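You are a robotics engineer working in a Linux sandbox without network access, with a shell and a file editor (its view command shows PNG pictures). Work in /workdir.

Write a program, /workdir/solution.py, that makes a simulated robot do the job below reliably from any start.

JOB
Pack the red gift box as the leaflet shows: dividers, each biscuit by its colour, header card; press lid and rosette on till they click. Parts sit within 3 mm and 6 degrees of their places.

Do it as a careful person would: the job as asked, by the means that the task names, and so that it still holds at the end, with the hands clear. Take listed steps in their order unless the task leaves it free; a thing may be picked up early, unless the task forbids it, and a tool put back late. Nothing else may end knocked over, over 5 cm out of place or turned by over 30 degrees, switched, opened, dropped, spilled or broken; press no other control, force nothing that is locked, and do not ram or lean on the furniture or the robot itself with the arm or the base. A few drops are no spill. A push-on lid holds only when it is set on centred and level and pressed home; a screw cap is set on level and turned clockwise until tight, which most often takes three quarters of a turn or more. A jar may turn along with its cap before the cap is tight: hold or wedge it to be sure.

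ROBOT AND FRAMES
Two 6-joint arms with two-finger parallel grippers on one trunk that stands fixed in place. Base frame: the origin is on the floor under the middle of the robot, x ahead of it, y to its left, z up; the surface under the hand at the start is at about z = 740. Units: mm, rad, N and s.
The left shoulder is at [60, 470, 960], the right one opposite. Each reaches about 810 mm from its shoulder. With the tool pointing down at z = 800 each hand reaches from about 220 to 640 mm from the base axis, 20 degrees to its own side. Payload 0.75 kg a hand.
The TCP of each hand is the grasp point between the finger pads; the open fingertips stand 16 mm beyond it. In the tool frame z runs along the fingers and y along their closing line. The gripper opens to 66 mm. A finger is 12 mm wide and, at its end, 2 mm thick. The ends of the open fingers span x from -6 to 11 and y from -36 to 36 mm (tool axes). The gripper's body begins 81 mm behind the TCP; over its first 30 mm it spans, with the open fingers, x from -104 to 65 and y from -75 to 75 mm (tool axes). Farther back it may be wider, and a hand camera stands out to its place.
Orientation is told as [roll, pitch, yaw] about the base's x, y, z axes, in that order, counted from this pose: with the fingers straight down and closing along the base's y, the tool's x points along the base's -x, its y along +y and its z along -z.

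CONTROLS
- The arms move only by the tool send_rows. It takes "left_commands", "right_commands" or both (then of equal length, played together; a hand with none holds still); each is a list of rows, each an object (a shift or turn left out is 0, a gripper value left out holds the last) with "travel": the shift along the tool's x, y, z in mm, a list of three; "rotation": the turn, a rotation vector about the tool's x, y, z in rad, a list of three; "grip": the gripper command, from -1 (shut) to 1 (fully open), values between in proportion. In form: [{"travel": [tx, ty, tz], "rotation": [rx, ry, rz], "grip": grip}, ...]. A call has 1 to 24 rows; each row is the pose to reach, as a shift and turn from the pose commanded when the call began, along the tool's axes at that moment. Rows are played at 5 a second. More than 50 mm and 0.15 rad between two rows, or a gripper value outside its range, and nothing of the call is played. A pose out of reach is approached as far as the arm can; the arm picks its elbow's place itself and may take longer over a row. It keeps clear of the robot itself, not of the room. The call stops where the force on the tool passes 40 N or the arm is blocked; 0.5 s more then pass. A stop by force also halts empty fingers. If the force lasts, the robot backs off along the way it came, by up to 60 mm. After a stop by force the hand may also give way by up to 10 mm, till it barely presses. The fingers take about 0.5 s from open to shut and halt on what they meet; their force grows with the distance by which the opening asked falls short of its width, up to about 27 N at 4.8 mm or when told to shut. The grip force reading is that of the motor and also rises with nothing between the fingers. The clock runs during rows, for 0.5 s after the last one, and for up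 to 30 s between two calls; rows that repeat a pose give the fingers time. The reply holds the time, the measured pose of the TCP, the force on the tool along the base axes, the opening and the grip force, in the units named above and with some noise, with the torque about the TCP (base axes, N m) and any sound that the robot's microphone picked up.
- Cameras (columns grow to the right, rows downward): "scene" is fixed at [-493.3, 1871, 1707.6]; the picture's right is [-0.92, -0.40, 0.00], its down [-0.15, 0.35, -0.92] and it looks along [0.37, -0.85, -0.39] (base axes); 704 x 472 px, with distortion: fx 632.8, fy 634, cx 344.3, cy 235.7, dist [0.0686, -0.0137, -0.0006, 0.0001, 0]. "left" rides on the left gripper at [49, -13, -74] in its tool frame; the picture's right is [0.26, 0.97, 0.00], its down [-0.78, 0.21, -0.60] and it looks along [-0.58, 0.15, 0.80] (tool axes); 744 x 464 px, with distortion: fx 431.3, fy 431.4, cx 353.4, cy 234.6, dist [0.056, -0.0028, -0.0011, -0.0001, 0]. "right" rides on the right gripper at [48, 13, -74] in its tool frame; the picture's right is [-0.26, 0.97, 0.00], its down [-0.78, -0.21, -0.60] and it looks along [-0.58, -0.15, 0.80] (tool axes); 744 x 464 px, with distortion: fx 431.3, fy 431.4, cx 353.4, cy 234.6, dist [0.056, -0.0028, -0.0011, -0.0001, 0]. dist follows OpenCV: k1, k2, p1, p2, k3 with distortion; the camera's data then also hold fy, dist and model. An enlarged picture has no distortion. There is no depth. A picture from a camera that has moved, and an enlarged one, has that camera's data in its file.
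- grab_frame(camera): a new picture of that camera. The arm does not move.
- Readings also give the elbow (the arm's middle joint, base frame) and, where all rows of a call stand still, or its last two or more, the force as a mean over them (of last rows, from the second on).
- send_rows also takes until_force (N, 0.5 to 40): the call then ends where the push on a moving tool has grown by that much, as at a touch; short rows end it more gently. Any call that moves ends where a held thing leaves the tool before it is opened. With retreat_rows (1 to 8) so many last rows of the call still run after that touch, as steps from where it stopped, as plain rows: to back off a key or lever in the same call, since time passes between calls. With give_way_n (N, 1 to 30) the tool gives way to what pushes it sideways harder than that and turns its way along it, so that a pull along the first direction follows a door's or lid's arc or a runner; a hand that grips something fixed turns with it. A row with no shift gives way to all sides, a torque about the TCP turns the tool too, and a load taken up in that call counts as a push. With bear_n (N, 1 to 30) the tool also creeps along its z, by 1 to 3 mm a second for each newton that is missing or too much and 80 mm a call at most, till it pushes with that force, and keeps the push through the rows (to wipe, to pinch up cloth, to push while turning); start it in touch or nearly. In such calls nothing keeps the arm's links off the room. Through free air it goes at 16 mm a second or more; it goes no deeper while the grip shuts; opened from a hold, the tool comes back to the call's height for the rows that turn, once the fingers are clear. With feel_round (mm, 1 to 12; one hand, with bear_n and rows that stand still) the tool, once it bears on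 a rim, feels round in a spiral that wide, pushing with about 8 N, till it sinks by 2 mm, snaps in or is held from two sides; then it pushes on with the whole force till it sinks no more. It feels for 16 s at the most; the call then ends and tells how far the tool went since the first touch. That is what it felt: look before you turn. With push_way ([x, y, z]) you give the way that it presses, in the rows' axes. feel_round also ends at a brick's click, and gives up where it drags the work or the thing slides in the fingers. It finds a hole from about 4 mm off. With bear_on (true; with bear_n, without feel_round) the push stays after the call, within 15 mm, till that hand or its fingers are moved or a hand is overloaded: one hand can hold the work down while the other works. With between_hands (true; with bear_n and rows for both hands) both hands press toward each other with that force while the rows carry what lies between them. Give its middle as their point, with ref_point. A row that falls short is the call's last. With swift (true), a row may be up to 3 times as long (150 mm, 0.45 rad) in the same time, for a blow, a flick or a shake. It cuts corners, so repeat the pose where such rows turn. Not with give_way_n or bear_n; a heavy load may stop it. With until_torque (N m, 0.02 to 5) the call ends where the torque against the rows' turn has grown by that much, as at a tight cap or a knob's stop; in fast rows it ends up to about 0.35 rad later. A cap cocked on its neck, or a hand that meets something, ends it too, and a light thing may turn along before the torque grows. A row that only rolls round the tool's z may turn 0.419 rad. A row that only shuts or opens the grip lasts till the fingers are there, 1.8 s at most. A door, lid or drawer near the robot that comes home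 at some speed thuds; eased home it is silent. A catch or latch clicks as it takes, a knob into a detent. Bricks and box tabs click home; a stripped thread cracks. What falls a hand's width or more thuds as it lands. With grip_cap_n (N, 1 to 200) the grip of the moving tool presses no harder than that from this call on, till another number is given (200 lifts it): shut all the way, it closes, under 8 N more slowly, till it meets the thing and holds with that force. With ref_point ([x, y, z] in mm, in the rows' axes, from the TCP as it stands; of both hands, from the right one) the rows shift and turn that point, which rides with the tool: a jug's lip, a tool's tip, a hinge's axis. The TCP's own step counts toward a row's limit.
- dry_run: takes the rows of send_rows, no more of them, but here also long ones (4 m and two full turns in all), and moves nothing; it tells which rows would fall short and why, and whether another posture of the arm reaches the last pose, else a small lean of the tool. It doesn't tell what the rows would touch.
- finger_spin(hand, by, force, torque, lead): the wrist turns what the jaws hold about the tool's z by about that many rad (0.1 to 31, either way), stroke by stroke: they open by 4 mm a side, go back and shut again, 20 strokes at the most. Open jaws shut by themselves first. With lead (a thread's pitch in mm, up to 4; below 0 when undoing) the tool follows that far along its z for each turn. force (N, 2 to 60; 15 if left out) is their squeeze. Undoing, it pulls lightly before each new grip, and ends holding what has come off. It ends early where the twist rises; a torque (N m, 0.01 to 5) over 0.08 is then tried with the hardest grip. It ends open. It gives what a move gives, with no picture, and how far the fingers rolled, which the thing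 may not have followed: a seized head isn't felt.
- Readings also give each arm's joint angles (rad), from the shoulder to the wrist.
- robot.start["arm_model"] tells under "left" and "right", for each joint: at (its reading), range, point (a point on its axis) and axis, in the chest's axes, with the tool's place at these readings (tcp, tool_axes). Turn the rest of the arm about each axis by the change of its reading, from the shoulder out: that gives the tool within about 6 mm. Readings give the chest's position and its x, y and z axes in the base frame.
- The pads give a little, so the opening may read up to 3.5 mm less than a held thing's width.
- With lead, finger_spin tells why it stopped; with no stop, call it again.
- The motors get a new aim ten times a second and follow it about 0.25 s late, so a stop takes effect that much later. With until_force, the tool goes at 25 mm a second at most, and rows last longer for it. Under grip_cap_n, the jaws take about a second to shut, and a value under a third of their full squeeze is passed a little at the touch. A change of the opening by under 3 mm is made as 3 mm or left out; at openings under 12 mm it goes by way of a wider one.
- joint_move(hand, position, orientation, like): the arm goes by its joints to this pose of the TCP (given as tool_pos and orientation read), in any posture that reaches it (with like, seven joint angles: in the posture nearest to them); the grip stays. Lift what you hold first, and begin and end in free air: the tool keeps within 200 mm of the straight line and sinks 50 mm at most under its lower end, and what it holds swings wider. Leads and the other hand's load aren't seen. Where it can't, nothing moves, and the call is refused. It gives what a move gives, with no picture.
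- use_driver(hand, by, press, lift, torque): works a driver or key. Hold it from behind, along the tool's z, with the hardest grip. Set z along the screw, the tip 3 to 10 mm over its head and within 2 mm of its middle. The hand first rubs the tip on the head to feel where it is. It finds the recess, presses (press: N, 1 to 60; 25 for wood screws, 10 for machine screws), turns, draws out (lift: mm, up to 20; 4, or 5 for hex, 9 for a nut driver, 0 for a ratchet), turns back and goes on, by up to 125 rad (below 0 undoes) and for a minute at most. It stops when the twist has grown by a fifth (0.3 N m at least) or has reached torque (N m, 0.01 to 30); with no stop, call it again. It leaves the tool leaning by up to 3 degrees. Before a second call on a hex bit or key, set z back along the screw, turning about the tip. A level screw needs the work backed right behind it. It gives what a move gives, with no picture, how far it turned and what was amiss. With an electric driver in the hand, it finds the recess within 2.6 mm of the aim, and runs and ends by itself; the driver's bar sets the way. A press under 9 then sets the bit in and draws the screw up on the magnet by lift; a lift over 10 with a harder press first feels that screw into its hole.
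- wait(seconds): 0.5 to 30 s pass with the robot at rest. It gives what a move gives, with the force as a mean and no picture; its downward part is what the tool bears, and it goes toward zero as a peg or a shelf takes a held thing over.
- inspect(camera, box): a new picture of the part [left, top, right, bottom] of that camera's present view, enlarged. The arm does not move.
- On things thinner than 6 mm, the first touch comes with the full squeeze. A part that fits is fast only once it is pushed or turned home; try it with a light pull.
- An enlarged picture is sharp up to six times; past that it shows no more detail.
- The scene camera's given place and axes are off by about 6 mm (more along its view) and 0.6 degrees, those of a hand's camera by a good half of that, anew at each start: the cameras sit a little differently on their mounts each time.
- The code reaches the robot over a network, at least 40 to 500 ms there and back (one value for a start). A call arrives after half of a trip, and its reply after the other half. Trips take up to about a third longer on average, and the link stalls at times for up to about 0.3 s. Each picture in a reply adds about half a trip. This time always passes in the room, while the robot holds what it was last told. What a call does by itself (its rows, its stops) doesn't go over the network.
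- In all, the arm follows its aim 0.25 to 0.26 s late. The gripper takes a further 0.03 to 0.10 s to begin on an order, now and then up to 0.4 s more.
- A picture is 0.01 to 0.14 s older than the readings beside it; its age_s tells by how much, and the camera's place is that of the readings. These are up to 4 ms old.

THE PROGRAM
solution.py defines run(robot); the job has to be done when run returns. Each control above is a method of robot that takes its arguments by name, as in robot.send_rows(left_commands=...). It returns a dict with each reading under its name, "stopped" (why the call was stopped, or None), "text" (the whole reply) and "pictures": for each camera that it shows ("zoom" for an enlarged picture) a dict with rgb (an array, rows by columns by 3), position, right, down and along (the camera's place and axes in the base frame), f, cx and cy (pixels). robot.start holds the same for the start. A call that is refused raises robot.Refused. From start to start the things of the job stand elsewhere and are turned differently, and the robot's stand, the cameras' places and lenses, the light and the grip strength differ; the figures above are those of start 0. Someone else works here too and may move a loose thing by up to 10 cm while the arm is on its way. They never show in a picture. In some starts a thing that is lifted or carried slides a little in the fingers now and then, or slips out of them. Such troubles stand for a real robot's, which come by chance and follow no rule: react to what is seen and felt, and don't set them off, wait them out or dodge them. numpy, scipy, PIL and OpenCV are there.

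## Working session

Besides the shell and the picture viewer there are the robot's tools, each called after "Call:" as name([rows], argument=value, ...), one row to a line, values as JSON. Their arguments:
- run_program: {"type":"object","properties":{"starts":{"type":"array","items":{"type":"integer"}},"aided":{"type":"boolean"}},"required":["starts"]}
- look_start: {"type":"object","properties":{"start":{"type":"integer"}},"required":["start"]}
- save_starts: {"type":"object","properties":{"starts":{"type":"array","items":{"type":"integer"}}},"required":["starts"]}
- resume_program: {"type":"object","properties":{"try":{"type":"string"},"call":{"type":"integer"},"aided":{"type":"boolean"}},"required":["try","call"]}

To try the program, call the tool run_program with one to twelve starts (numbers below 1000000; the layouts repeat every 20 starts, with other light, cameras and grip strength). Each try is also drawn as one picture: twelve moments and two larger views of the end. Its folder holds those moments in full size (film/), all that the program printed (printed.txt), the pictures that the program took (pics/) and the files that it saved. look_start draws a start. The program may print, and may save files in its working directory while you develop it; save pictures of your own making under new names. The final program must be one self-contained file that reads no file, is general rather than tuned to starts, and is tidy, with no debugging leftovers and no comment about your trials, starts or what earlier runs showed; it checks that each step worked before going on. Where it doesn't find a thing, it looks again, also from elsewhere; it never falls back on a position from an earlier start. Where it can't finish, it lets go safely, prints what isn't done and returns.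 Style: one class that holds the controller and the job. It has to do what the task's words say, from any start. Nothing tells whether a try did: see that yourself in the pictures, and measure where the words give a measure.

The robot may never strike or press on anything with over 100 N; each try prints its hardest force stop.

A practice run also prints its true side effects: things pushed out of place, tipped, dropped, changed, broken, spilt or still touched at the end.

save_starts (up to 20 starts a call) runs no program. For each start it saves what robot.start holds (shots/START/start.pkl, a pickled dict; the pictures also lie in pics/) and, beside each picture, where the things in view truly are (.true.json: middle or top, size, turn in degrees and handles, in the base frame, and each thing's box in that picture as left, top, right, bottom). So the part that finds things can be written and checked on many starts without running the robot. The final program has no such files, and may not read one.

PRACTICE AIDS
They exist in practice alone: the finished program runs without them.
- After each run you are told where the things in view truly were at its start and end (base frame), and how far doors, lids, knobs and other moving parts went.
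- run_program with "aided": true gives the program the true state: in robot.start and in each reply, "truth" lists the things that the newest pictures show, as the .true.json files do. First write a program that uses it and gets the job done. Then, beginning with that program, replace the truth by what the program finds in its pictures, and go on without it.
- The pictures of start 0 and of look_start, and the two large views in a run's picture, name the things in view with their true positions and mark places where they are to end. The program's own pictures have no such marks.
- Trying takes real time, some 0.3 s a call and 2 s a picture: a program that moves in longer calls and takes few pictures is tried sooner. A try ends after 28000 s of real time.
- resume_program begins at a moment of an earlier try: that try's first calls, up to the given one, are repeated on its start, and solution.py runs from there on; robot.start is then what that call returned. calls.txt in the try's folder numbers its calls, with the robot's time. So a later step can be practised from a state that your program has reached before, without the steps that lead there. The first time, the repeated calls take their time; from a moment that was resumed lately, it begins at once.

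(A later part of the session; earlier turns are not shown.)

```bash
cd /workdir; cat src/job1.py
```

```text
# ---------------------------------------------------------------- the controller and the job

ARM_DOUBT = np.r_[0.015, 0.008, 0.01, 0.04, 0.04, 0.04, 8, 8, 4, 2.5, 2.5, 5, [0.005] * 3]
FLEX = np.r_[[0.7] * 3, [0.0025] * 3]
READING = np.r_[[0.25] * 3, [0.0007] * 3]
BOX_STATE, THING_STATE = slice(42, 45), slice(45, 51)
TIPS = pose((4.0, 0.0, 16.0))
FULL_OPENING = 66.0
HOVER = 45.0
LIFTS = (30, 0), (30, 20), (60, 0), (60, 30), (100, 0), (100, 50), (60, 100), (150, 80), (120, 200), (200, 200)
SURVEY = (-145, 60, 0), (-165, 230, 0), (-100, 320, 0.6), (-165, 400, 0), (-85, 520, 0), (95, 470, 0), (75, 240, 0)
SLIPS = sorted((np.array([along, 0, out, 0, pitch, 0]) for along in (0, 14, -14, 28, -28) for out in (0, 8)
                for pitch in (0, 0.15, -0.15, 0.3, -0.3)), key=lambda slip: np.abs(slip) @ (1, 0, 2, 0, 90, 0))[1:]
PIVOTS = [np.array([0, 0, 0, 0, pitch, 0]) for pitch in (0.07, -0.07, 0.15, -0.15)]
CORNERS = np.array(list(itertools.product((1, -1), repeat=3)))
EASY, RELAY = 3.2, 1.0


def in_air(frame):
    return frame[2, 3] > TABLE + 90


def cheapest(plans):
    return min(filter(None, plans), key=lambda plan: plan.cost, default=None)


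class GiftBoxPacker:
    """Packs the gift box. Poses are true ones in the base frame, unless they are called read."""

    def __init__(self, robot):
        self.robot = robot
        self.left, self.right = self.arms = make_arm(robot.start, "left", 0), make_arm(robot.start, "right", 21)
        self.state = np.zeros(51)
        self.doubt = np.diag(np.r_[ARM_DOUBT, FLEX, ARM_DOUBT, FLEX, 25, 25, 0.08, np.ones(6)] ** 2)
        self.box_guess = self.leaflet = self.focus = None
        self.steps, self.things, self.album, self.failures, self.lost = leaflet_steps(), [], [], [], []
        self.surveys = self.clicks = 0
        self.take(robot.start)

    # ------------------------------------------------------------ readings and belief

    def take(self, reply):
        """Notes a reply's readings. What was known of an arm's flex fades as the arm moves on."""
        for arm in self.arms:
            joints = backward(arm, read_pose(reply, arm.name))
            moved = 0.0 if arm.joints is None else np.sum(np.abs(joints - arm.joints))
            if moved > 0.004:
                kept = np.exp(-moved)
                self.state[arm.flex] *= kept
                self.doubt[arm.flex] *= kept
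                self.doubt[:, arm.flex] *= kept
                self.doubt[arm.flex, arm.flex] += np.diag((1 - kept ** 2) * FLEX ** 2 + READING ** 2)
            arm.joints, arm.gap, arm.load = joints, reply[arm.name + "_finger_gap"], reply[arm.name + "_ft_force"][2]
        sounds = reply.get("text", "").partition("heard:")[2]
        self.clicks += "snap" in sounds or "click" in sounds
        return reply

    def other(self, arm):
        return self.left if arm is self.right else self.right

    def tool(self, arm, joints=None, state=None):
        joints = arm.joints if joints is None else joints
        state = self.state if state is None else state
        return shifted(forward(arm, joints + state[arm.offsets]), state[arm.shift]) @ twist(state[arm.flex])

    def mount(self, arm, state=None):
        return arm.mount @ twist((self.state if state is None else state)[arm.mounting])

    def box(self, state=None):
        x, y, yaw = (self.state if state is None else state)[BOX_STATE]
        return self.box_guess @ pose((x, y, 0), about(Z, yaw))

    def joints_for(self, arm, tool, spare=0.0):
        """The readings at which the tool truly has this pose, spare rad or more within the joints' limits; or None."""
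        read = shifted(tool @ inverse(twist(self.state[arm.flex])), -self.state[arm.shift])
        joints = backward(arm, read, WRIST_REACH - 100 * spare)
        if joints is None:
            return None
        joints = joints - self.state[arm.offsets]
        within = np.all(np.abs(joints - arm.limits.mean(1)) < np.ptp(arm.limits, axis=1) / 2 - 0.01 - spare)
        return joints if within and joints[4] > 0.12 + spare and abs(joints[3]) < 2.1 - spare else None

    # ------------------------------------------------------------ moving

    def synchronise(self, arm):
        """Makes the commanded pose known, by commanding one outright. For free air only."""
        aim = forward(arm, arm.joints + sag(arm, arm.joints))
        angles = Rotation.from_matrix(aim[:3, :3] @ DOWN).as_euler("xyz")
        self.take(self.robot.joint_move(hand=arm.name, position=aim[:3, 3].tolist(), orientation=angles.tolist()))
        arm.aim, arm.stopped = aim, False

    def send(self, arm, rows, **options):
        """Tells whether the rows all ran. Where they did not, the commanded pose is known only roughly."""
        reply = self.take(self.robot.send_rows(**{arm.name + "_commands": rows}, **options))
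        halted = reply["stopped"] or "out of reach" in reply["text"]
        if halted:
            arm.aim, arm.stopped = forward(arm, arm.joints + sag(arm, arm.joints)), True
        return not halted

    def play(self, arm, commands):
        """Sends joint commands as rows. Tells whether they all ran."""
        aims = [arm.aim]
        for aim in (forward(arm, command) for command in commands):
            last, step = aims[-1], difference(aim, aims[-1])
            count = int(max(np.linalg.norm(step[:3]) / 48, np.linalg.norm(step[3:]) / 0.14)) + 1
            aims += [blend(last, aim, (i + 1) / count) for i in range(count)]
        for first in range(1, len(aims), 24):
            batch = aims[first:first + 24]
            steps = [inverse(arm.aim) @ aim for aim in batch]
            rows = [{"travel": step[:3, 3].tolist(), "rotation": turn_vector(step).tolist()} for step in steps]
            if not self.send(arm, rows):
                return False
            arm.aim = batch[-1]
        return True

    def follow(self, arm, waypoints, pace=30.0, free=True):
        """Moves through joint angles, pace mm a row. Each command leads its joint by the joint's friction."""
        path = [arm.joints]
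        for goal in waypoints:
            change = jacobian(arm, (path[-1] + goal) / 2) @ (goal - path[-1])
            count = max(1.1 * np.linalg.norm(change[:3]) / pace, 1.15 * np.linalg.norm(change[3:]) / 0.11,
                        np.max(np.abs(goal - path[-1])) / 0.11)
            path += list(np.linspace(path[-1], goal, int(count) + 2)[1:])
        path.insert(-1, 0.2 * path[-2] + 0.8 * path[-1]) if len(path) > 2 else None
        commands, way, since = [], np.zeros(6), path[0].copy()
        for before, joints in zip(path, path[1:]):
            now = np.where(np.abs(joints - before) > 1e-4, np.sign(joints - before), way)
            since, way = np.where(now != way, before, since), now
            run = np.abs(joints - since)
            lead = np.where(way > 0, *arm.lead) * np.where(run < 5e-4, 0, 0.8 + 0.2 * np.minimum(run / 0.01, 1))
            commands.append(joints + sag(arm, joints) + lead)
        goal = path[-1]
        if not self.play(arm, commands + [commands[-1]] * 2 + [goal + sag(arm, goal) + arm.lead.mean(0)]):
            return False
        if free:
            change = np.clip(0.3 * (goal - arm.joints), -0.002, 0.002) * (run > 0.002)
            arm.lead += change * np.array([way > 0, way < 0])
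        return True

    def slide(self, arm, goal, pace=15.0, free=True, rocking=(0, 0, 0)):
        """Moves the tool along a straight line. On the way the wrist may rock the fingertips to and fro by a shift."""
        start = self.tool(arm)
        count = int(np.linalg.norm(difference(goal, start) * (1, 1, 1, 150, 150, 150)) / pace) + 1
        tools = [blend(start, goal, (i + 1) / count) for i in range(count)]
        if np.any(rocking):
            wrist, swing = pose(-arm.hand * Z), np.cross(Z, rocking @ goal[:3, :3]) / arm.hand
            tools = [tool @ wrist @ pose(axes=turn((-1) ** i * swing)) @ inverse(wrist)
                     for i, tool in enumerate(tools + [goal] * 2) for _ in range(2)] + [goal]
        path = [self.joints_for(arm, tool) for tool in tools]
        if path[-1] is None:
            raise RuntimeError(f"the {arm.name} arm cannot reach along its way")
        return self.follow(arm, [joints for joints in path if joints is not None], 15.0 if np.any(rocking) else 1.2 * pace, free)

    def settle(self, arm, goal, side=0.5, height=1.5, yaw=0.004, tilt=0.015, free=True):
        """Corrects the tool's pose till it is within these bounds, sparing the joints that stick the most."""
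        bounds = np.array([side, side, height, tilt, tilt, yaw])
        for _ in range(7):
            error = difference(goal, self.tool(arm)) / bounds
            if np.max(np.abs(error)) < 1:
                return True
            slopes = jacobian(arm, arm.joints) / bounds[:, None]
            for used in ([0, 3, 4, 5], [0, 1, 3, 4, 5], [0, 1, 2, 3, 4, 5]):
                step, part = np.zeros(6), slopes[:, used]
                step[used] = np.linalg.solve(part.T @ part + np.eye(len(used)) / 0.04 ** 2, part.T @ error)
                if np.max(np.abs(error - slopes @ step)) < 0.6:
                    break
            if not self.follow(arm, [arm.joints + step], 10.0, free):
                return False
        return np.max(np.abs(difference(goal, self.tool(arm)) / bounds)) < 2

    def withdraw(self, arm, height=HOVER):
        """Takes the hand straight up, also from a touch after which its commanded pose is not known."""
        if not arm.stopped:
            goal = shifted(self.tool(arm), height * Z)
            if self.joints_for(arm, goal) is not None and self.slide(arm, goal, 10.0, free=False):
                return
        rows = [{"travel": (rise * self.tool(arm)[2, :3]).tolist()} for rise in np.linspace(0, height + 8, 7)[1:]]
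        self.send(arm, rows)
        self.synchronise(arm)

    def set_opening(self, arm, gap, **options):
        rows = [{"grip": float(np.clip(2 * gap / FULL_OPENING - 1, -1, 1))}]
        if not self.send(arm, rows, **options):
            self.send(arm, rows, **options)

    # ------------------------------------------------------------ keeping clear

    def walls(self):
        """Blocks round the box's walls and its pocket for the card."""
        box, (half_x, half_y), wall, height = self.box(), BOX.half, BOX.wall / 2, BOX.height
        return [*(block(box, (wall, half_y, height), (side * (half_x - wall), 0, 0)) for side in (1, -1)),
                *(block(box, (half_x, wall, height), (0, side * (half_y - wall), 0)) for side in (1, -1)),
                block(box, (9, 41, BOX.pocket_top), (half_x + 9, 0, 0))]

    def obstacles(self, without=None):
        """Blocks round the table and all that is known to stand on it."""
        blocks = [block(pose(), (2000, 2000, 100), (0, 0, TABLE - 100))]
        blocks += [block(arm.base, (75, 75, 100), (0, 0, -50)) for arm in self.arms]
        blocks.append(block(self.left.base, (215, 620, 30), (-80, -470, -155)))
        if self.box_guess is not None:
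            blocks += self.walls()
            if self.leaflet is None:
                blocks.append(block(self.box() @ pose((105, 0, 0), about(Y, LEAFLET.lean)), (60, 340, 200), (60, 0, 150)))
            else:
                blocks.append(block(self.leaflet, (60, LEAFLET.half_width + 8, 200), (57, 0, 150)))
        for thing in self.things:
            if thing is not without:
                frame, half = self.where(thing), thing.kind.half
                blocks += [block(frame, (*half[:2], 4), (0, 0, -4)), block(frame, (9, 9, KNOB))] if thing.kind is LID \
                    else [block(frame, half)]
        return blocks

    def body(self, arm):
        """Points on the hand and on what it holds, in the tool's frame."""
        if arm.held is None:
            return hand_points(arm.gap)
        x, y, z = arm.held.kind.half
        rim = [wire((x, y, level), (x, -y, level), (-x, -y, level), (-x, y, level), (x, y, level)) for level in (z, -z)]
        return np.vstack([hand_points(arm.gap), carry(TIPS @ arm.held.pose, np.vstack(rim))])

    def apart(self, arm, joints, body, others=None):
        """How much room the other arm leaves at these joint angles, where it is or at the others."""
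        other = self.other(arm)
        theirs = arm_points(other, other.joints if others is None else others)
        return min(cdist(arm_points(arm, joints), theirs).min() - 70,
                   cdist(carry(self.tool(arm, joints), body), theirs).min() - 35)

    def room(self, arm, joints, body, blocks):
        return min(self.apart(arm, joints, body), clearance(carry(self.tool(arm, joints), body), blocks))

    def route(self, arm, goal):
        """Joint angles to pass on the way to the goal, so that the hand keeps clear; or None."""
        body, blocks = self.body(arm), [*self.obstacles(arm.held), block(pose(), (2000, 2000, 15), (0, 0, TABLE))]
        ends = [arm.joints, goal]
        rooms = [room - 0.3 * abs(room) - 2 for room in (self.room(arm, joints, body, blocks) for joints in ends)]
        places = [self.tool(arm, joints)[:3, 3] for joints in ends]

        @functools.cache
        def clear(first, second, margin):
            first, second = np.array(first), np.array(second)
            for joints in np.linspace(first, second, int(np.max(np.abs(second - first) * (1, 1, 1, .4, .4, .25)) / 0.03) + 2):
                place = self.tool(arm, joints)[:3, 3]
                needed = min(room + (margin - 10) / 75 * np.linalg.norm(place - end) for room, end in zip(rooms, places))
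                if self.room(arm, joints, body, blocks) < min(margin, needed):
                    return False
            return True

        def lifted(joints):
            tool = self.tool(arm, joints)
            inward = unit((arm.base[:3, 3] - tool[:3, 3]) * (1, 1, 0))
            vias = (self.joints_for(arm, shifted(tool, rise * Z + back * inward), SPARE / 2) for rise, back in LIFTS)
            return [(0, tuple(joints)), *((np.hypot(*lift), tuple(via)) for lift, via in zip(LIFTS, vias) if via is not None)]

        pairs = sorted(itertools.product(*map(lifted, ends)), key=lambda pair: pair[0][0] + pair[1][0])
        for margin, ((_, first), (_, last)) in itertools.product((25.0, 12.0), pairs):
            way = list(dict.fromkeys([tuple(arm.joints), first, last, tuple(goal)]))
            if all(clear(*leg, margin) for leg in zip(way, way[1:])):
                return np.array(way[1:] or way)
        return None

    def go(self, arm, tool):
        """Takes the tool to a pose through free air."""
        if arm.stopped:
            self.synchronise(arm)
        goal = self.joints_for(arm, tool)
        if goal is None:
            raise RuntimeError(f"the {arm.name} arm cannot reach its goal")
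        way = self.route(arm, goal) if self.apart(arm, goal, self.body(arm)) > 10 else None
        if way is None:
            self.park(self.other(arm))
            way = self.route(arm, goal)
        if way is None:
            raise RuntimeError(f"the {arm.name} arm finds no clear way")
        arm.parked = False
        if not self.follow(arm, way, 25.0 if arm.held else 32.0):
            raise RuntimeError(f"the {arm.name} arm met something on its way")

    def park(self, arm):
        if not arm.parked:
            arm.parked = True
            self.go(arm, pose((340, arm.side * 420, TABLE + 220), hand_axes(0.0)))
            arm.parked = True

    # ------------------------------------------------------------ looking

    def snap(self, arm, points=None):
        """A picture of the hand's camera; with points, enlarged on them."""
        height, width = arm.lens.rgb.shape[:2]
        frame = np.array([0, 0, width, height])
        if points is not None:
            pixels = project(arm.lens, carry(inverse(self.tool(arm) @ self.mount(arm)), points))
            low, high = (np.clip(bound, 0, frame[2:]) for bound in (pixels.min(0), pixels.max(0)))
            size = frame[2:] * np.clip(np.max((high - low + 30) / frame[2:]), 0.3, 1.0)
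            corner = np.clip((low + high - size) / 2, 0, frame[2:] - size)
            frame = np.r_[corner, corner + size]
        reply = self.robot.inspect(camera=arm.name, box=[int(value) for value in frame])
        view = make_view(reply["pictures"]["zoom"], arm.balance)
        view.arm, view.joints, view.gap = arm, arm.joints, arm.gap
        view.camera = self.tool(arm) @ self.mount(arm)
        return view

    def camera(self, view, state=None):
        return self.tool(view.arm, view.joints, state) @ self.mount(view.arm, state)

    def vantage(self, arm, target, distance, azimuth, slant, aside=0.45, alone=False):
        """A tool pose whose camera sees the target about this far away, towards this azimuth and this far off the vertical.

        The target appears aside of the fingers' direction by that angle. An arm that looks alone sends the other away.
        """
        body, blocks = self.body(arm), self.obstacles(arm.held)
        eye = self.mount(arm)[:3, 3]
        options = itertools.product((0, 0.25, -0.25, 0.5, -0.5, 0.9, -0.9, 1.4, -1.4), (0, 0.15, -0.15, 0.3, -0.3, 0.5, 0.7),
                                    (1, 1.15, 1.35, 1.6))
        for swing, lean, scale in sorted(options, key=lambda o: o[0] ** 2 + 4 * o[1] ** 2 + 3 * (o[2] - 1) ** 2):
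            axes = hand_axes(azimuth + swing, slant + lean - aside)
            ahead = eye * (1, 0, 1) + scale * distance * np.array([-np.sin(aside), 0, np.cos(aside)])
            tool = pose(target - axes @ ahead, axes)
            joints = self.joints_for(arm, tool, 1.5 * SPARE)
            sight_line = np.linspace(carry(tool, eye), target, 16)[:-5]
            if joints is not None and (alone or self.apart(arm, joints, body) > 30) \
                    and clearance(carry(tool, body), blocks) > 30 and clearance(sight_line, blocks) > 20:
                return tool
        return None

    def bearing(self, arm, place):
        offset = np.asarray(place)[:2] - arm.base[:2, 3]
        return np.arctan2(offset[1], offset[0])

    def loosen_box(self):
        """The box has some play between its blocks, so a touch may move it."""
        self.doubt[BOX_STATE, BOX_STATE] += np.diag(np.square((1.0, 1.0, 0.006)))

    def adopt(self, result):
        self.state, self.doubt = result.values, result.doubt
        thing, change = self.focus, twist(self.state[THING_STATE])
        if thing is not None:
            thing.pose = change @ thing.pose if thing.arm else thing.pose @ change
        self.state[THING_STATE] = 0

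    # ------------------------------------------------------------ calibration

    def calibrate_camera(self, arm):
        """Finds the camera's place on the hand from the fingers, and its colour cast from the table."""
        views = []
        for gap in (36.0, FULL_OPENING):
            self.set_opening(arm, gap)
            views.append(self.snap(arm))
        result = fit(lambda state: [(view, finger_outline(view.gap), inverse(self.mount(arm, state))) for view in views],
                     self.state, self.doubt, (12, 8, 5, 3, 1.5, 0.7))
        if result.hits[:, 0].min() < 45:
            return False
        self.adopt(result)
        self.doubt[arm.mounting, arm.mounting] += np.diag(np.r_[[0.15] * 3, [0.002] * 3] ** 2)
        arm.balance = arm.balance * white_balance(views[-1].rgb)
        return True

    def sight_box(self, view, reaches):
        """Corrects the belief by the box's outline in a picture. Tells whether it was seen."""
        result = fit(lambda state: [(view, box_outline, inverse(self.camera(view, state)) @ self.box(state))],
                     self.state, self.doubt, reaches)
        seen = result.hits[0, 0] > max(50, 0.45 * result.expected[0, 0]) and result.strain < 60
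        if seen:
            self.adopt(result)
            view.camera = self.camera(view)
        return seen

    def find_box(self):
        """Looks where the first pictures show most red, then from place to place, till the box's outline fits."""
        views = [make_view(picture) for picture in self.robot.start["pictures"].values()]
        for view in views:
            view.camera = view.read
        arm = self.right
        for place in (spot_box(views)[0][:2, 3], (450, -100), (450, 100), (450, -300), (600, 0), (300, 0)):
            for _ in range(2):
                tool = self.vantage(arm, np.r_[place, TABLE + 30], 340, 0.4, 0.5)
                if tool is None:
                    break
                self.go(arm, tool)
                view = self.snap(arm)
                self.box_guess, score = spot_box([view])
                if score > 0.45 and self.sight_box(view, (20, 12, 8, 4, 2, 1)):
                    return
                place, self.box_guess = self.box_guess[:2, 3], None
                if score < 0.1:
                    break
        raise RuntimeError("the box was not found")

    def calibrate_arm(self, arm):
        """Finds the errors of the arm's readings by looking at the box from several sides."""
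        middle = carry(self.box(), (0, 0, 30))
        seen = 0
        for swing, slant, distance in ((0, 0.5, 320), (0.9, 0.4, 270), (-0.9, 0.4, 270), (-0.4, 0.9, 260), (0.4, 0.3, 220),
                                       (0.4, 0.8, 300), (-0.5, 0.5, 320), (0, 0.6, 260)):
            tool = self.vantage(arm, middle, distance, self.bearing(arm, middle) - arm.side * swing, slant)
            if tool is not None:
                self.go(arm, tool)
                view = self.snap(arm)
                self.album.append(view)
                seen += self.sight_box(view, (25, 16, 10, 6, 3, 1.5, 1) if seen < 3 else (8, 4, 2, 1))
            if seen == 5:
                return
        if seen < 3:
            raise RuntimeError(f"the {arm.name} arm could not be calibrated")

    def prepare(self):
        for arm in self.arms:
            self.synchronise(arm)
        for arm in self.arms:
            self.park(arm)
            for yaw in (0.6, -0.6, 1.2, None):
                if self.calibrate_camera(arm):
                    break
                if yaw is None:
                    raise RuntimeError(f"the {arm.name} camera does not show its fingers")
                self.go(arm, pose((380, arm.side * 300, TABLE + 200), hand_axes(yaw, -0.2)))
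        self.find_box()
        for arm in (self.right, self.left):
            self.calibrate_arm(arm)
            self.park(arm)
        for view in self.album:
            view.camera = self.camera(view)
        self.leaflet = spot_leaflet(self.album, self.box())
```

```bash
cd /workdir; cat src/job2.py src/job4.py src/job5.py
```

```text
    # ------------------------------------------------------------ finding the parts

    def where(self, thing, state=None):
        """A thing's pose. That of a held one is kept relative to the fingertips, that of a packed one to the box."""
        state = self.state if state is None else state
        change = twist(state[THING_STATE]) if thing is self.focus else np.eye(4)
        if thing.arm:
            return self.tool(thing.arm, state=state) @ TIPS @ change @ thing.pose
        return (self.box(state) if thing.packed else np.eye(4)) @ thing.pose @ change

    def attend(self, thing, spread):
        """Takes a thing's pose into the belief, with this doubt about it."""
        self.focus = thing
        self.doubt[THING_STATE] = self.doubt[:, THING_STATE] = 0
        self.doubt[THING_STATE, THING_STATE] = np.diag(np.square(spread))

    def attend_held(self, thing, share=1.0):
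        """Attends to a part that hangs freely in the fingers: they centre it, and lay a flat one into their plane."""
        normal = thing.pose[:3, 0]
        align = turn(np.cross(normal, Y) * np.sign(normal[1]) * (thing.kind in FLAT))
        thing.pose = pose(thing.pose[:3, 3] * (1, 0, 1), align @ thing.pose[:3, :3])
        self.attend(thing, np.multiply(thing.kind.gripped, (share, 1, share, 1, share, 1)))

    def outline(self, thing):
        """A thing's outline, without what walls and dividers hide and without yellow before yellow."""
        frame, walls = self.where(thing), self.walls()
        dividers = [block(self.where(other), np.add(other.kind.half, 2.0)) for other in self.things
                    if other is not thing and other.kind in DIVIDERS]

        def visible(eye):
            edges = thing.kind.outline(thing, eye)
            rays = carry(frame, eye), carry(frame, np.vstack([edge.points for edge in edges]))
            hidden = crossed(*rays, walls, -3.0) | crossed(*rays, dividers, 200.0 if thing.kind in DIVIDERS else -3.0)
            for edge, part in zip(edges, np.split(hidden, np.cumsum([len(edge.points) for edge in edges]))):
                thin(edge, ~part)
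            return edges
        return visible

    def sight(self, thing, views, reaches, guesses=()):
        """Corrects the belief by the outlines of a thing, the box and its fittings. Tells whether the thing was seen.

        The guesses are changes of the thing's pose that are tried where it is not seen as expected.
        """
        shown = [thing] + [other for other in self.things if other is not thing and other.packed and other.kind is not BISCUIT]

        def layout(state):
            frames = [self.where(other, state) for other in shown] + [self.box(state)]
            cameras = [inverse(self.camera(view, state)) for view in views]
            return [(view, outline, into @ frame) for outline, frame in zip(outlines, frames) for view, into in zip(views, cameras)]

        for guess in (np.zeros(6), *guesses):
            self.state[THING_STATE] = guess
            outlines = [self.outline(other) for other in shown] + [box_outline]
            result = fit(layout, self.state, self.doubt, reaches)
            hits, expected = result.hits[:len(views)].sum(0), result.expected[:len(views)].sum(0)
            if hits[0] >= max(15, 0.45 * expected[0]) and np.all(hits >= 0.35 * expected - 1.5) and result.strain < 70:
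                self.adopt(result)
                return True
        self.state[THING_STATE] = 0
        return False

    def overlook(self, arm, place, swing=0.0):
        """A picture from high over a place on the table, or None."""
        tool = self.vantage(arm, np.r_[place[:2], TABLE + 20], 340, self.bearing(arm, place) + swing, 0.3)
        if tool is None or self.route(arm, self.joints_for(arm, tool)) is None:
            return None
        self.go(arm, tool)
        view = self.snap(arm)
        self.sight_box(view, (5, 2.5, 1))
        return view

    def spot(self, kind, views, area):
        """Things of a kind that lie loose in an area: on the table, but neither in the box nor on the leaflet."""
        taken = [block(self.box(), (*BOX.half, 100)), block(self.leaflet, (150, LEAFLET.half_width, 300), (140, 0, 0))]
        return [Record(kind=kind, colour=colour, pose=pose((*frame[:2, 3], TABLE + kind.rest), frame[:3, :3]),
                       arm=None, lodged=False, packed=False)
                for frame, colour in kind.spot(views, area, kind)
                if clearance(frame[:3, 3][None], taken) > 8 and frame[0, 3] > self.box()[0, 3] - WORKPLACE[0]]

    def note(self, views, area):
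        """Notes the loose parts that these pictures show, in place of what was known to lie there."""
        views, found = [view for view in views if view is not None], []
        wanted = [kind for kind in KINDS if any(step.kind is kind and step.thing is None for step in self.steps)]
        kept = [thing for thing in self.things if thing.packed or thing.arm]
        loose = [thing for thing in self.things if not (thing.packed or thing.arm)]
        for thing in [*(thing for kind in wanted if views for thing in self.spot(kind, views, area)), *loose]:
            if clearance(thing.pose[None, :3, 3], [block(other.pose, other.kind.half) for other in found]) > 12:
                found.append(thing)
        self.things, self.focus = kept + found, None

    def survey(self):
        """Looks over the whole table, each time from other sides."""
        swing, views, depth = (0.0, 0.35, -0.35, 0.7, -0.7)[self.surveys % 5], [], self.box()[0, 3]
        self.surveys += 1
        for arm in self.arms:
            self.park(self.other(arm))
            self.set_opening(arm, FULL_OPENING, grip_cap_n=200)
            for x, y, inward in SURVEY:
                views.append(self.overlook(arm, (depth + x, arm.side * y), swing - arm.side * inward))
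        self.note(views, ((depth, 0), WORKPLACE))

    def candidates(self, step):
        return [thing for thing in self.things if thing.kind is step.kind and thing.colour == step.colour
                and not any(thing is other.thing for other in self.steps)]

    def all_found(self):
        return all(len(self.candidates(step)) >= sum(other.kind is step.kind and other.colour == step.colour for other in self.steps)
                   for step in self.steps)

    def lose(self, thing):
        """Forgets a thing that is not where it was believed to be; it will be looked for round there."""
        self.things, self.focus = [other for other in self.things if other is not thing], None
        self.lost.append(thing.pose[:2, 3])

    def search(self):
        while self.lost:
            place = self.lost.pop()
            arm = self.left if place[1] > 0 else self.right
            self.set_opening(arm, FULL_OPENING, grip_cap_n=200)
            self.note([self.overlook(arm, place, swing) for swing in (0.7, 0.0, -0.7)], (place, (220, 220)))

    # ------------------------------------------------------------ the job

    def stopovers(self, kind):
        """Poses at which a part can go from one hand to the other: in the air for a divider, else on a bare spot."""
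        if kind in FLAT:
            return [self.box() @ meeting for meeting in MEETINGS if kind in DIVIDERS]
        for arm in self.arms:
            self.set_opening(arm, FULL_OPENING, grip_cap_n=200)
        depth = self.box()[0, 3] - 125
        views = [self.overlook(arm, (depth, arm.side * 70)) for arm in self.arms]
        spots = bare_spots([view for view in views if view], ((depth + 30, 0), (130, 220)), kind.half[0] + 9)
        blocks = self.obstacles()[1:]
        return [pose((*spot[:2], TABLE + kind.half[2])) for spot in spots
                if clearance(spot[None], blocks) > kind.half[0] + 15 and clearance(spot[None] + 70 * Z, blocks) > 40]

    def easiest(self, things, target, extra=0.0):
        plan = cheapest(self.plan(thing, self.where(thing), target, self.arms) for thing in things)
        if plan:
            plan.cost += extra
        return plan

    def relay(self, things, stopover, place):
        """A plan by which one hand brings a part to the stopover, so that the other can take it to the place; or None."""
        first = self.easiest(things, stopover)
        if first is None:
            return None
        source = self.box() @ first.place
        giver = self.joints_for(first.arm, source @ first.grasp @ inverse(TIPS)) if in_air(stopover) else None
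        second = self.plan(first.thing, source, self.box() @ place, [self.other(first.arm)], giver)
        if second is None:
            return None
        if in_air(stopover):
            first.meeting, first.place, first.cost = first.place, place, first.cost - first.thing.kind.offer[0][1]
        first.cost = max(first.cost, second.cost) + RELAY
        return first

    def choose(self, step):
        """The easiest plan that takes a loose part to the step's place, or on its way there; or None."""
        things = self.candidates(step)
        things = [thing for thing in things if thing.packed and np.linalg.norm((thing.pose - step.place)[:3, 3]) < 24] or things
        plan = cheapest(self.easiest(things, self.box() @ (leaned(step.place, lean) if lean else step.place), lean and 2 + 10 * lean)
                        for lean in (0.0, *(CARD_LEANS if step.kind is CARD else ())))
        if things and (plan is None or plan.cost > EASY + (step.kind is not SHORT) * RELAY):
            relays = filter(None, (self.relay(things, stopover, step.place) for stopover in self.stopovers(step.kind)))
            plan = cheapest([plan, *itertools.islice(relays, 9)])
        return plan

    def deliver(self, plan):
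        """Sets the held part at the plan's place."""
        if plan.meeting is not None:
            self.hand_over(plan)
        kind = plan.thing.kind
        setting = self.insert if kind in FLAT else self.lower if kind is BISCUIT else self.press_on
        (setting if self.in_box(self.box() @ plan.place) else self.set_down)(plan.arm, plan.place)

    def attempt(self, action, *arguments):
        """Tells whether the action went well."""
        try:
            action(*arguments)
            return True
        except (RuntimeError, self.robot.Refused) as trouble:
            print(f"Trouble: {trouble}")
            return False

    def carry_out(self, plan):
        """Tells whether the part got to the plan's place. One that cannot be set there is put back, unless it is flat."""
        thing = plan.thing
        if self.attempt(self.pick, plan) and self.attempt(self.deliver, plan):
            return True
        for tries in range(1, 5):
            self.failures.append(plan)
            self.withdraw(plan.arm, 20.0)
            if not (thing.arm and self.attempt(self.check_grip, thing.arm)):
                return False
            if tries > 2 and thing.kind not in FLAT:
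                self.set_down(thing.arm, inverse(self.box()) @ plan.source)
                return False
            if self.attempt(self.deliver, plan):
                return True
        if thing.arm:
            raise RuntimeError(f"the {thing.kind.name} could not be set down")
        return False

    def accomplish(self, step):
        for _ in range(10):
            self.search()
            plan = self.choose(step)
            if plan is None:
                self.survey()
            elif self.carry_out(plan) and np.linalg.norm((plan.place - step.place)[:3, 3]) < 15:
                step.thing = plan.thing
                return
        raise RuntimeError(f"no {step.kind.name} could be brought to its place")

    def pack(self):
        self.prepare()
        while self.surveys < 3 and not self.all_found():
            self.survey()
        biscuits = [step for step in self.steps if step.kind is BISCUIT]
        for step in self.steps:
            self.accomplish(step)
            if step is biscuits[-1]:
                for side in (1, -1):
                    self.attempt(self.centre_biscuits, [each for each in biscuits if side * each.place[1, 3] > 0])

    def let_go(self, arm):
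        """Lowers what the hand holds till it touches, and opens the fingers."""
        rows = [{"travel": (-depth * self.tool(arm)[2, :3]).tolist()} for depth in np.linspace(5, 120, 24)]
        self.send(arm, rows, until_force=4)
        arm.stopped = True
        self.release(arm, arm.held.kind.opening)
        self.withdraw(arm)

    def work(self):
        """Does the job as far as it can be done, and takes the hands clear."""
        self.attempt(self.pack)
        for arm in self.arms:
            if arm.held:
                self.attempt(self.let_go, arm)
            self.attempt(self.park, arm)
        undone = [" ".join(filter(None, (step.colour, step.kind.name))) for step in self.steps if step.thing is None]
        print("Not done: " + ", ".join(undone) if undone else "The box is packed.")


def run(robot):
    GiftBoxPacker(robot).work()
```

```bash
cd /workdir; cat src/job3.py
```

```text
    # ------------------------------------------------------------ planning

    def effort(self, arm, tips, opening, blocks, others=None):
        """What speaks against working with the fingertips at this pose; infinite without reach or room.

        The other arm counts only where its joint angles are given.
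        """
        tool, body = tips @ inverse(TIPS), hand_points(opening)
        low, high = (self.joints_for(arm, shifted(tool, rise * Z), SPARE) for rise in (0, HOVER))
        if low is None or high is None:
            return np.inf
        room = clearance(carry(tool, body), blocks)
        if others is not None:
            room = min(room, *(self.apart(arm, joints, hand_points(FULL_OPENING), others) - 12 for joints in (low, high)))
        if room < 1.5:
            return np.inf
        stretch = 0.3 / (low[2] - arm.bend) ** 2 + 0.05 / (arm.limits[1, 1] - low[1])
        return (low[5] / 2.5) ** 2 + low[3] ** 2 + stretch + 3 / room

    def plan(self, thing, source, target, arms, giver=None):
        """The easiest way for one of the arms to take a thing from one pose to another, or None.

        The giver's joint angles are those of the other arm, where that holds the thing at the source.
        """
        kind, blocks, plans = thing.kind, self.obstacles(thing), []
        packing = self.in_box(target)
        ends = ((target, kind.set if packing else kind.taken, kind.parting, 29.0 * (packing and kind is BISCUIT), None),
                (source, kind.taken, kind.opening, 0.0, giver))
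        for arm, (grasp, cost) in itertools.product(arms, kind.offer if in_air(target) else kind.grasps):
            frames = []
            cost += sum(2 + 3 * (arm is failed.arm and grasp is failed.grasp) for failed in self.failures
                        if np.linalg.norm((failed.source - source)[:3, 3]) < 20)
            for frame, yaws, opening, rise, others in ends:
                options = [frame @ pose(axes=about(Z, yaw)) for yaw in yaws]
                efforts = [self.effort(arm, shifted(option, rise * Z) @ grasp, opening, blocks, others) for option in options]
                cost += min(efforts)
                if cost == np.inf:
                    break
                frames.append(options[np.argmin(efforts)])
            else:
                plans.append(Record(cost=cost, arm=arm, thing=thing, grasp=grasp, source=frames[1], meeting=None,
                                    place=inverse(self.box()) @ frames[0]))
        return cheapest(plans)

    def in_box(self, frame):
        over = np.all(np.abs(carry(inverse(self.box()), frame[:3, 3])[:2]) < np.add(BOX.half, (20, 0)))
        return over and not in_air(frame)

    # ------------------------------------------------------------ watching a part

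    def corners(self, thing, frame=None):
        return carry(self.where(thing) if frame is None else frame, CORNERS * thing.kind.half)

    def observe(self, arm, kind, frame):
        """Turns the other hand's camera on a part that will have this pose; on a face, if the part is flat."""
        other, place = self.other(arm), carry(frame, (0 if kind is LID else 25) * Z)
        facing = place - other.base[:3, 3]
        if kind in FLAT:
            facing = frame[:3, 0] * np.sign(frame[:3, 0] @ facing)
        azimuth = np.arctan2(facing[1], facing[0]) + (0.0, 0.3, -0.3)[len(self.failures) % 3]
        tool = self.vantage(other, place, 280 if kind is LID else 220, azimuth, 0.9, 0.33)
        if tool is None:
            raise RuntimeError(f"the {other.name} hand finds no place to watch from")
        if np.max(np.abs(difference(tool, self.tool(other)) * (1, 1, 1, 200, 200, 200))) > (60 if kind is BISCUIT else 35):
            self.go(other, tool)

    def watch(self, thing, reaches, guesses=()):
        """Measures a thing at the box with both hands' cameras."""
        box = carry(self.box(), CORNERS * (*BOX.half, 0) + BOX.height * Z)
        points = np.vstack([box, self.corners(thing)])
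        return self.sight(thing, [self.snap(arm, points) for arm in self.arms], reaches, guesses)

    def miss(self, thing, place):
        """Shift and turn of a thing from a place in the box's frame, in that place's axes."""
        return six_of(inverse(self.box() @ place) @ self.where(thing))

    def height(self, thing, place):
        """How far the highest corner of a thing stands over its place."""
        return np.max(self.corners(thing)[:, 2] - self.corners(thing, self.box() @ place)[:, 2])

    # ------------------------------------------------------------ taking and setting

    def close_on(self, plan):
        """Aims the plan's hand at the part by sight, and shuts it there. Tells whether the part was seen."""
        arm, thing, kind = plan.arm, plan.thing, plan.thing.kind

        def goal(rise=0.0):
            return shifted(self.where(thing) @ plan.grasp @ inverse(TIPS), rise * Z)

        self.set_opening(arm, FULL_OPENING, grip_cap_n=200)
        self.go(arm, goal(HOVER))
        if kind is CARD:
            self.observe(arm, kind, self.where(thing))
        self.attend_held(thing, 0.3) if thing.arm else self.attend(thing, kind.loose)
        if not self.sight(thing, [self.snap(each) for each in (self.arms if kind is CARD else [arm])], (12, 7, 3, 1.5, 1)):
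            return False
        self.set_opening(arm, kind.opening)
        above = kind.half[2] - plan.grasp[2, 3] + 4
        self.slide(arm, goal(above))
        self.settle(arm, goal(above), 1.0, 2.5, 0.015)
        while True:
            self.slide(arm, goal(), 8.0)
            self.settle(arm, goal(), 0.6, 1.2, 0.008)
            self.set_opening(arm, 0.0, grip_cap_n=kind.squeeze)
            if kind is not BISCUIT or arm.gap > BISCUIT_GAP or not self.take_lower(thing):
                return True
            self.set_opening(arm, kind.opening)

    def take_lower(self, thing):
        """Takes a biscuit to lie on the table, not on the tray. Tells whether that is news."""
        height, thing.pose[2, 3] = thing.pose[2, 3], TABLE + BISCUIT.half[2]
        return height > thing.pose[2, 3] + 2

    def hold(self, plan):
        """Notes that the plan's hand has the part."""
        arm, thing = plan.arm, plan.thing
        held = inverse(self.tool(arm) @ TIPS) @ self.where(thing)
        thing.pose, thing.arm, thing.lodged, arm.held = pose(held[:3, 3] * (1, 0, 1), plan.grasp[:3, :3].T), arm, False, thing

    def pick(self, plan):
        arm, thing = plan.arm, plan.thing
        thing.pose, thing.lodged, thing.packed = plan.source.copy(), thing.packed, False
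        if thing.kind is BISCUIT and any(np.linalg.norm((failed.source - plan.source)[:3, 3]) < 20 for failed in self.failures):
            self.take_lower(thing)
        if not self.close_on(plan):
            self.lose(thing)
            raise RuntimeError(f"the {thing.kind.name} is not where it was")
        self.hold(plan)
        self.check_grip(arm)
        self.withdraw(arm)
        self.check_grip(arm)

    def hand_over(self, plan):
        """Passes the held part to the other hand at the plan's meeting place, and makes the plan that hand's."""
        giver, taker, thing = plan.arm, self.other(plan.arm), plan.thing
        self.go(giver, self.goal(giver, plan.meeting))
        self.observe(giver, thing.kind, self.where(thing))
        self.measure_held(giver)
        self.slide(giver, self.goal(giver, plan.meeting))
        second = self.plan(thing, self.where(thing), self.box() @ plan.place, [taker], giver.joints)
        if second is None:
            raise RuntimeError(f"the {taker.name} hand cannot get at the {thing.kind.name}")
        thing.pose = inverse(self.tool(giver) @ TIPS) @ second.source
        if not (self.close_on(second) and self.grips(taker, thing.kind)):
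            self.set_opening(taker, thing.kind.opening)
            self.withdraw(taker)
            raise RuntimeError(f"the {taker.name} hand has missed the {thing.kind.name}")
        self.hold(second)
        giver.held, plan.arm, plan.place, plan.meeting = None, taker, second.place, None
        self.set_opening(giver, 2 * thing.kind.opening)
        self.slide(giver, self.tool(giver) @ pose(-60 * Z))

    def grips(self, arm, kind):
        return max(kind.width - 7, 0.5) < arm.gap < kind.width + 4

    def check_grip(self, arm):
        thing = arm.held
        if not self.grips(arm, thing.kind):
            self.release(arm, thing.kind.opening)
            self.lose(thing)
            raise RuntimeError(f"the {thing.kind.name} is not between the fingers")

    def release(self, arm, opening):
        thing = arm.held
        thing.pose, thing.arm, arm.held = self.where(thing), None, None
        self.set_opening(arm, opening)

    def goal(self, arm, place, rise=0.0):
        """The tool's pose at which the held part stands this high over a place in the box's frame."""
        return shifted(self.box() @ place @ inverse(TIPS @ arm.held.pose), rise * Z)

    def set_down(self, arm, place):
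        """Sets the held part down outside the box."""
        thing = arm.held
        self.go(arm, self.goal(arm, place, HOVER))
        self.slide(arm, self.goal(arm, place, 25))
        self.settle(arm, self.goal(arm, place, 25), 1.0, 3.0, 0.01)
        self.check_grip(arm)
        self.slide(arm, self.goal(arm, place, 1.5), 8.0, free=False)
        self.release(arm, thing.kind.opening)
        self.withdraw(arm)
        thing.pose = self.box() @ place

    def measure_held(self, arm):
        """Finds how the part lies in the fingers, also where it has slid."""
        thing = arm.held
        thing.lodged = False
        self.check_grip(arm)
        self.attend_held(thing)
        if not self.watch(thing, (10, 6, 3, 1.5, 0.8), SLIPS if thing.kind in FLAT else ()):
            raise RuntimeError(f"the {thing.kind.name} is not seen in the hand")

    def line_up(self, arm, place):
        """Brings the held part to just over the mouth that it has to enter."""
        rise = arm.held.kind.entry + 3
        self.measure_held(arm)
        self.slide(arm, self.goal(arm, place, rise), 6.0)
        self.settle(arm, self.goal(arm, place, rise), 1.0, 2.5, 0.008)
        self.attend_held(arm.held, 0.5)
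        self.watch(arm.held, (4, 2, 1, 0.7))
        self.settle(arm, self.goal(arm, place, rise), 0.5, 2.5, 0.004)

    def sinks(self, arm, place, stage):
        """Lowers the held part by one stage, and once more with wider rocking if need be. Tells whether it went in."""
        thing, (rise, limit, *rocking) = arm.held, stage
        goal, thing.lodged = self.goal(arm, place, rise), rise <= 0
        if rise > 0:
            self.settle(arm, self.goal(arm, place, self.miss(thing, place)[2]), 0.7, 3.0, 0.008, 0.04, free=False)
        for push in (1, 2):
            shift = (self.box() @ place)[:3, :2] @ rocking * push
            if not self.slide(arm, shifted(goal, -3 * (push - 1) * Z), 1.5 if any(rocking) else 2.5, False, shift):
                return False
            self.loosen_box()
            self.attend(thing, (1, 0.3, 1.5, 0.006, 0.04, 0.006))
            seen = self.watch(thing, (8, 4, 2, 1), PIVOTS) or thing.lodged
            if not seen or np.any(np.abs(self.miss(thing, shifted(place, max(rise, 0) * Z))) > thing.kind.astray):
                return False
            if self.height(thing, place) < limit:
                return True
        return False

    def leave(self, arm, thing, place):
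        """Takes the hand off a part that it has let go, and makes sure that the part sits in its place."""
        self.withdraw(arm)
        thing.pose, thing.packed = place, True
        self.loosen_box()
        self.set_opening(arm, FULL_OPENING, grip_cap_n=200)
        self.attend(thing, thing.kind.seated)
        if not (self.watch(thing, (6, 3, 1.5, 0.8)) or self.examine([thing])):
            self.lose(thing)
            raise RuntimeError(f"the {thing.kind.name} is not seen in its place")

    def examine(self, things):
        """Measures packed things from above, with one hand after the other. Lists those that were seen."""
        views, middle = [], np.mean([self.where(thing)[:3, 3] for thing in things], 0)
        for arm in self.arms:
            self.set_opening(arm, FULL_OPENING, grip_cap_n=200)
            tool = self.vantage(arm, middle, 210, self.bearing(arm, middle), 0.25, 0.35, alone=True)
            if tool is not None:
                self.go(arm, tool)
                views.append(self.snap(arm))
                self.sight_box(views[-1], (4, 2, 1))

        def seen(thing):
            self.attend(thing, thing.kind.seated)
            return self.sight(thing, views, (6, 3, 1.5, 0.8))
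        return [thing for thing in things if views and seen(thing)]

    def touch(self, thing, point):
        """Brings the shut fingers of the handier arm to just over a point on a thing. Gives that arm, and its pose there."""
        blocks = self.obstacles(thing)
        choice = cheapest(Record(cost=2 * cost + self.effort(arm, pose(point) @ tips, 0.0, blocks), arm=arm, tips=tips)
                          for arm in self.arms for tips, cost in TOUCHES)
        if choice.cost == np.inf:
            raise RuntimeError(f"no finger gets at the {thing.kind.name}")
        arm, tool = choice.arm, inverse(self.box()) @ pose(point) @ choice.tips @ inverse(TIPS)
        self.set_opening(arm, FULL_OPENING, grip_cap_n=200)
        self.go(arm, shifted(self.box() @ tool, HOVER * Z))
        self.sight_box(self.snap(arm), (4, 2, 1))
        self.set_opening(arm, 0.0)
        self.slide(arm, shifted(self.box() @ tool, 4 * Z), 8.0)
        self.settle(arm, shifted(self.box() @ tool, 4 * Z), 1.0, 1.5, 0.05, 0.03)
        return arm, self.box() @ tool

    def stroke(self, thing, point, shift):
        """Lays the fingertips lightly on a point of a thing, and moves them sideways."""
        arm, tool = self.touch(thing, point)
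        load = arm.load
        for depth in np.arange(0.0, 6.0, 1.2):
            self.slide(arm, shifted(tool, -depth * Z), 2.0, free=False)
            if arm.load > load + 1.8 and difference(self.tool(arm), tool)[2] > 1 - depth:
                break
        self.settle(arm, shifted(self.tool(arm), shift), 0.4, 4.0, 0.1, 0.06, free=False)
        self.withdraw(arm)
        self.loosen_box()

    def insert(self, arm, place):
        """Sets a flat part into its slot. A card that is brought in leaning is stood up once its foot is in."""
        thing, kind = arm.held, arm.held.kind
        leaning = place[2, 2] < 0.999
        self.go(arm, self.goal(arm, place, HOVER))
        self.observe(arm, kind, self.box() @ place)
        for _ in range(5):
            self.line_up(arm, place)
            if all(self.sinks(arm, place, stage) for stage in (kind.stages[:1] if leaning else kind.stages)):
                break
            self.withdraw(arm, HOVER - self.miss(thing, place)[2])
            self.loosen_box()
        else:
            raise RuntimeError(f"the {kind.name} does not go in")
        if leaning:
            place = self.stand_up(arm, place)
        else:
            self.release(arm, kind.parting)
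        self.leave(arm, thing, place)
        if self.height(thing, place) > 3 and self.examine([thing]) and self.height(thing, place) > 3:
            raise RuntimeError(f"the {kind.name} stands too high")
        thing.pose, self.focus = place, None

    def stand_up(self, arm, leaning):
        """Lets go of the leaning card and pushes it upright with the near finger, so that it slides home."""
        lean = np.arcsin(-leaning[0, 2])
        upright = leaned(leaning, -lean)
        tips = inverse(self.box()) @ self.goal(arm, upright, CARD.stages[0][0]) @ TIPS
        self.release(arm, CARD.parting)
        for more in np.arange(0, 0.5, 0.05):
            axes = about(Y, -lean - more) @ tips[:3, :3]
            goal = self.box() @ pose(tips[:3, 3] + (CARD.parting / 2 - 1) * X, axes) @ inverse(TIPS)
            if self.joints_for(arm, goal, SPARE) is not None:
                self.slide(arm, goal, 3.0, free=False)
                self.settle(arm, goal, 1.0, 3.0, 0.03, 0.03, free=False)
                break
        return upright

    def lower(self, arm, place):
        """Lets a biscuit down into its cell as far as the fingers have room, and lets it go."""
        thing, kind = arm.held, arm.held.kind
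        self.go(arm, self.goal(arm, place, HOVER))
        self.observe(arm, kind, self.box() @ place)
        self.measure_held(arm)
        fingers, blocks = hand_points(kind.parting), self.obstacles(thing)
        drop = next(rise for rise in range(40)
                    if rise == 39 or clearance(carry(self.goal(arm, place, rise - 1), fingers), blocks) > 1.5)
        self.slide(arm, self.goal(arm, place, kind.entry))
        self.settle(arm, self.goal(arm, place, kind.entry), 1.0, 3, 0.02, 0.03)
        self.attend_held(thing, 0.5)
        self.watch(thing, (4, 2, 1, 0.7))
        self.slide(arm, self.goal(arm, place, drop), 6.0)
        self.settle(arm, self.goal(arm, place, drop), 0.5, 2.5, 0.03, 0.03, free=False)
        self.check_grip(arm)
        self.release(arm, kind.parting)
        self.leave(arm, thing, place)

    def centre_biscuits(self, steps):
        """Measures these steps' biscuits, and strokes each one that lies off its place towards it."""
        for _ in range(6):
            seen = self.examine([step.thing for step in steps])
            shifts = [(step, (self.box() @ step.place - self.where(step.thing))[:3, 3] * (1, 1, 0)) for step in steps]
            astray = [(step, shift) for step, shift in shifts
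                      if np.linalg.norm(shift) > BISCUIT_PLAY and any(step.thing is thing for thing in seen)]
            if not astray:
                return
            for step, shift in astray:
                self.attempt(self.stroke, step.thing, carry(self.where(step.thing), BISCUIT.half[2] * Z), shift)
                step.thing.pose = step.place
        raise RuntimeError("a biscuit stays off its place")

    def press(self, arm):
        """Pushes straight down, harder and harder, till something clicks."""
        clicks, arm.stopped = self.clicks, True
        for force in (14, 20, 26, 30):
            if self.clicks == clicks:
                self.send(arm, [{}] * 12, bear_n=force, push_way=(-self.tool(arm)[2, :3]).tolist())

    def press_on(self, arm, place):
        """Sets the lid or the rosette on and presses it home; the rosette, which slides in a grip, on its top."""
        thing, kind, clicks = arm.held, arm.held.kind, self.clicks
        self.go(arm, self.goal(arm, place, HOVER))
        self.observe(arm, kind, self.box() @ place)
        self.slide(arm, self.goal(arm, place, kind.entry + 10))
        for _ in range(5):
            self.line_up(arm, place)
            sunk = self.sinks(arm, place, *kind.stages)
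            if sunk and kind is LID and self.clicks == clicks:
                self.press(arm)
            if self.clicks > clicks or sunk and kind is ROSETTE:
                break
            self.withdraw(arm, kind.entry + 10)
            self.loosen_box()
        else:
            raise RuntimeError(f"the {kind.name} does not go on")
        self.release(arm, kind.parting)
        self.leave(arm, thing, place)
        for _ in range(3):
            if self.clicks == clicks:
                arm, _ = self.touch(thing, carry(self.box() @ place, (kind.half[2] + 2) * Z))
                self.press(arm)
                self.leave(arm, thing, place)
        if self.clicks == clicks:
            raise RuntimeError(f"the {kind.name} does not click home")
        thing.pose, self.focus = place, None
```

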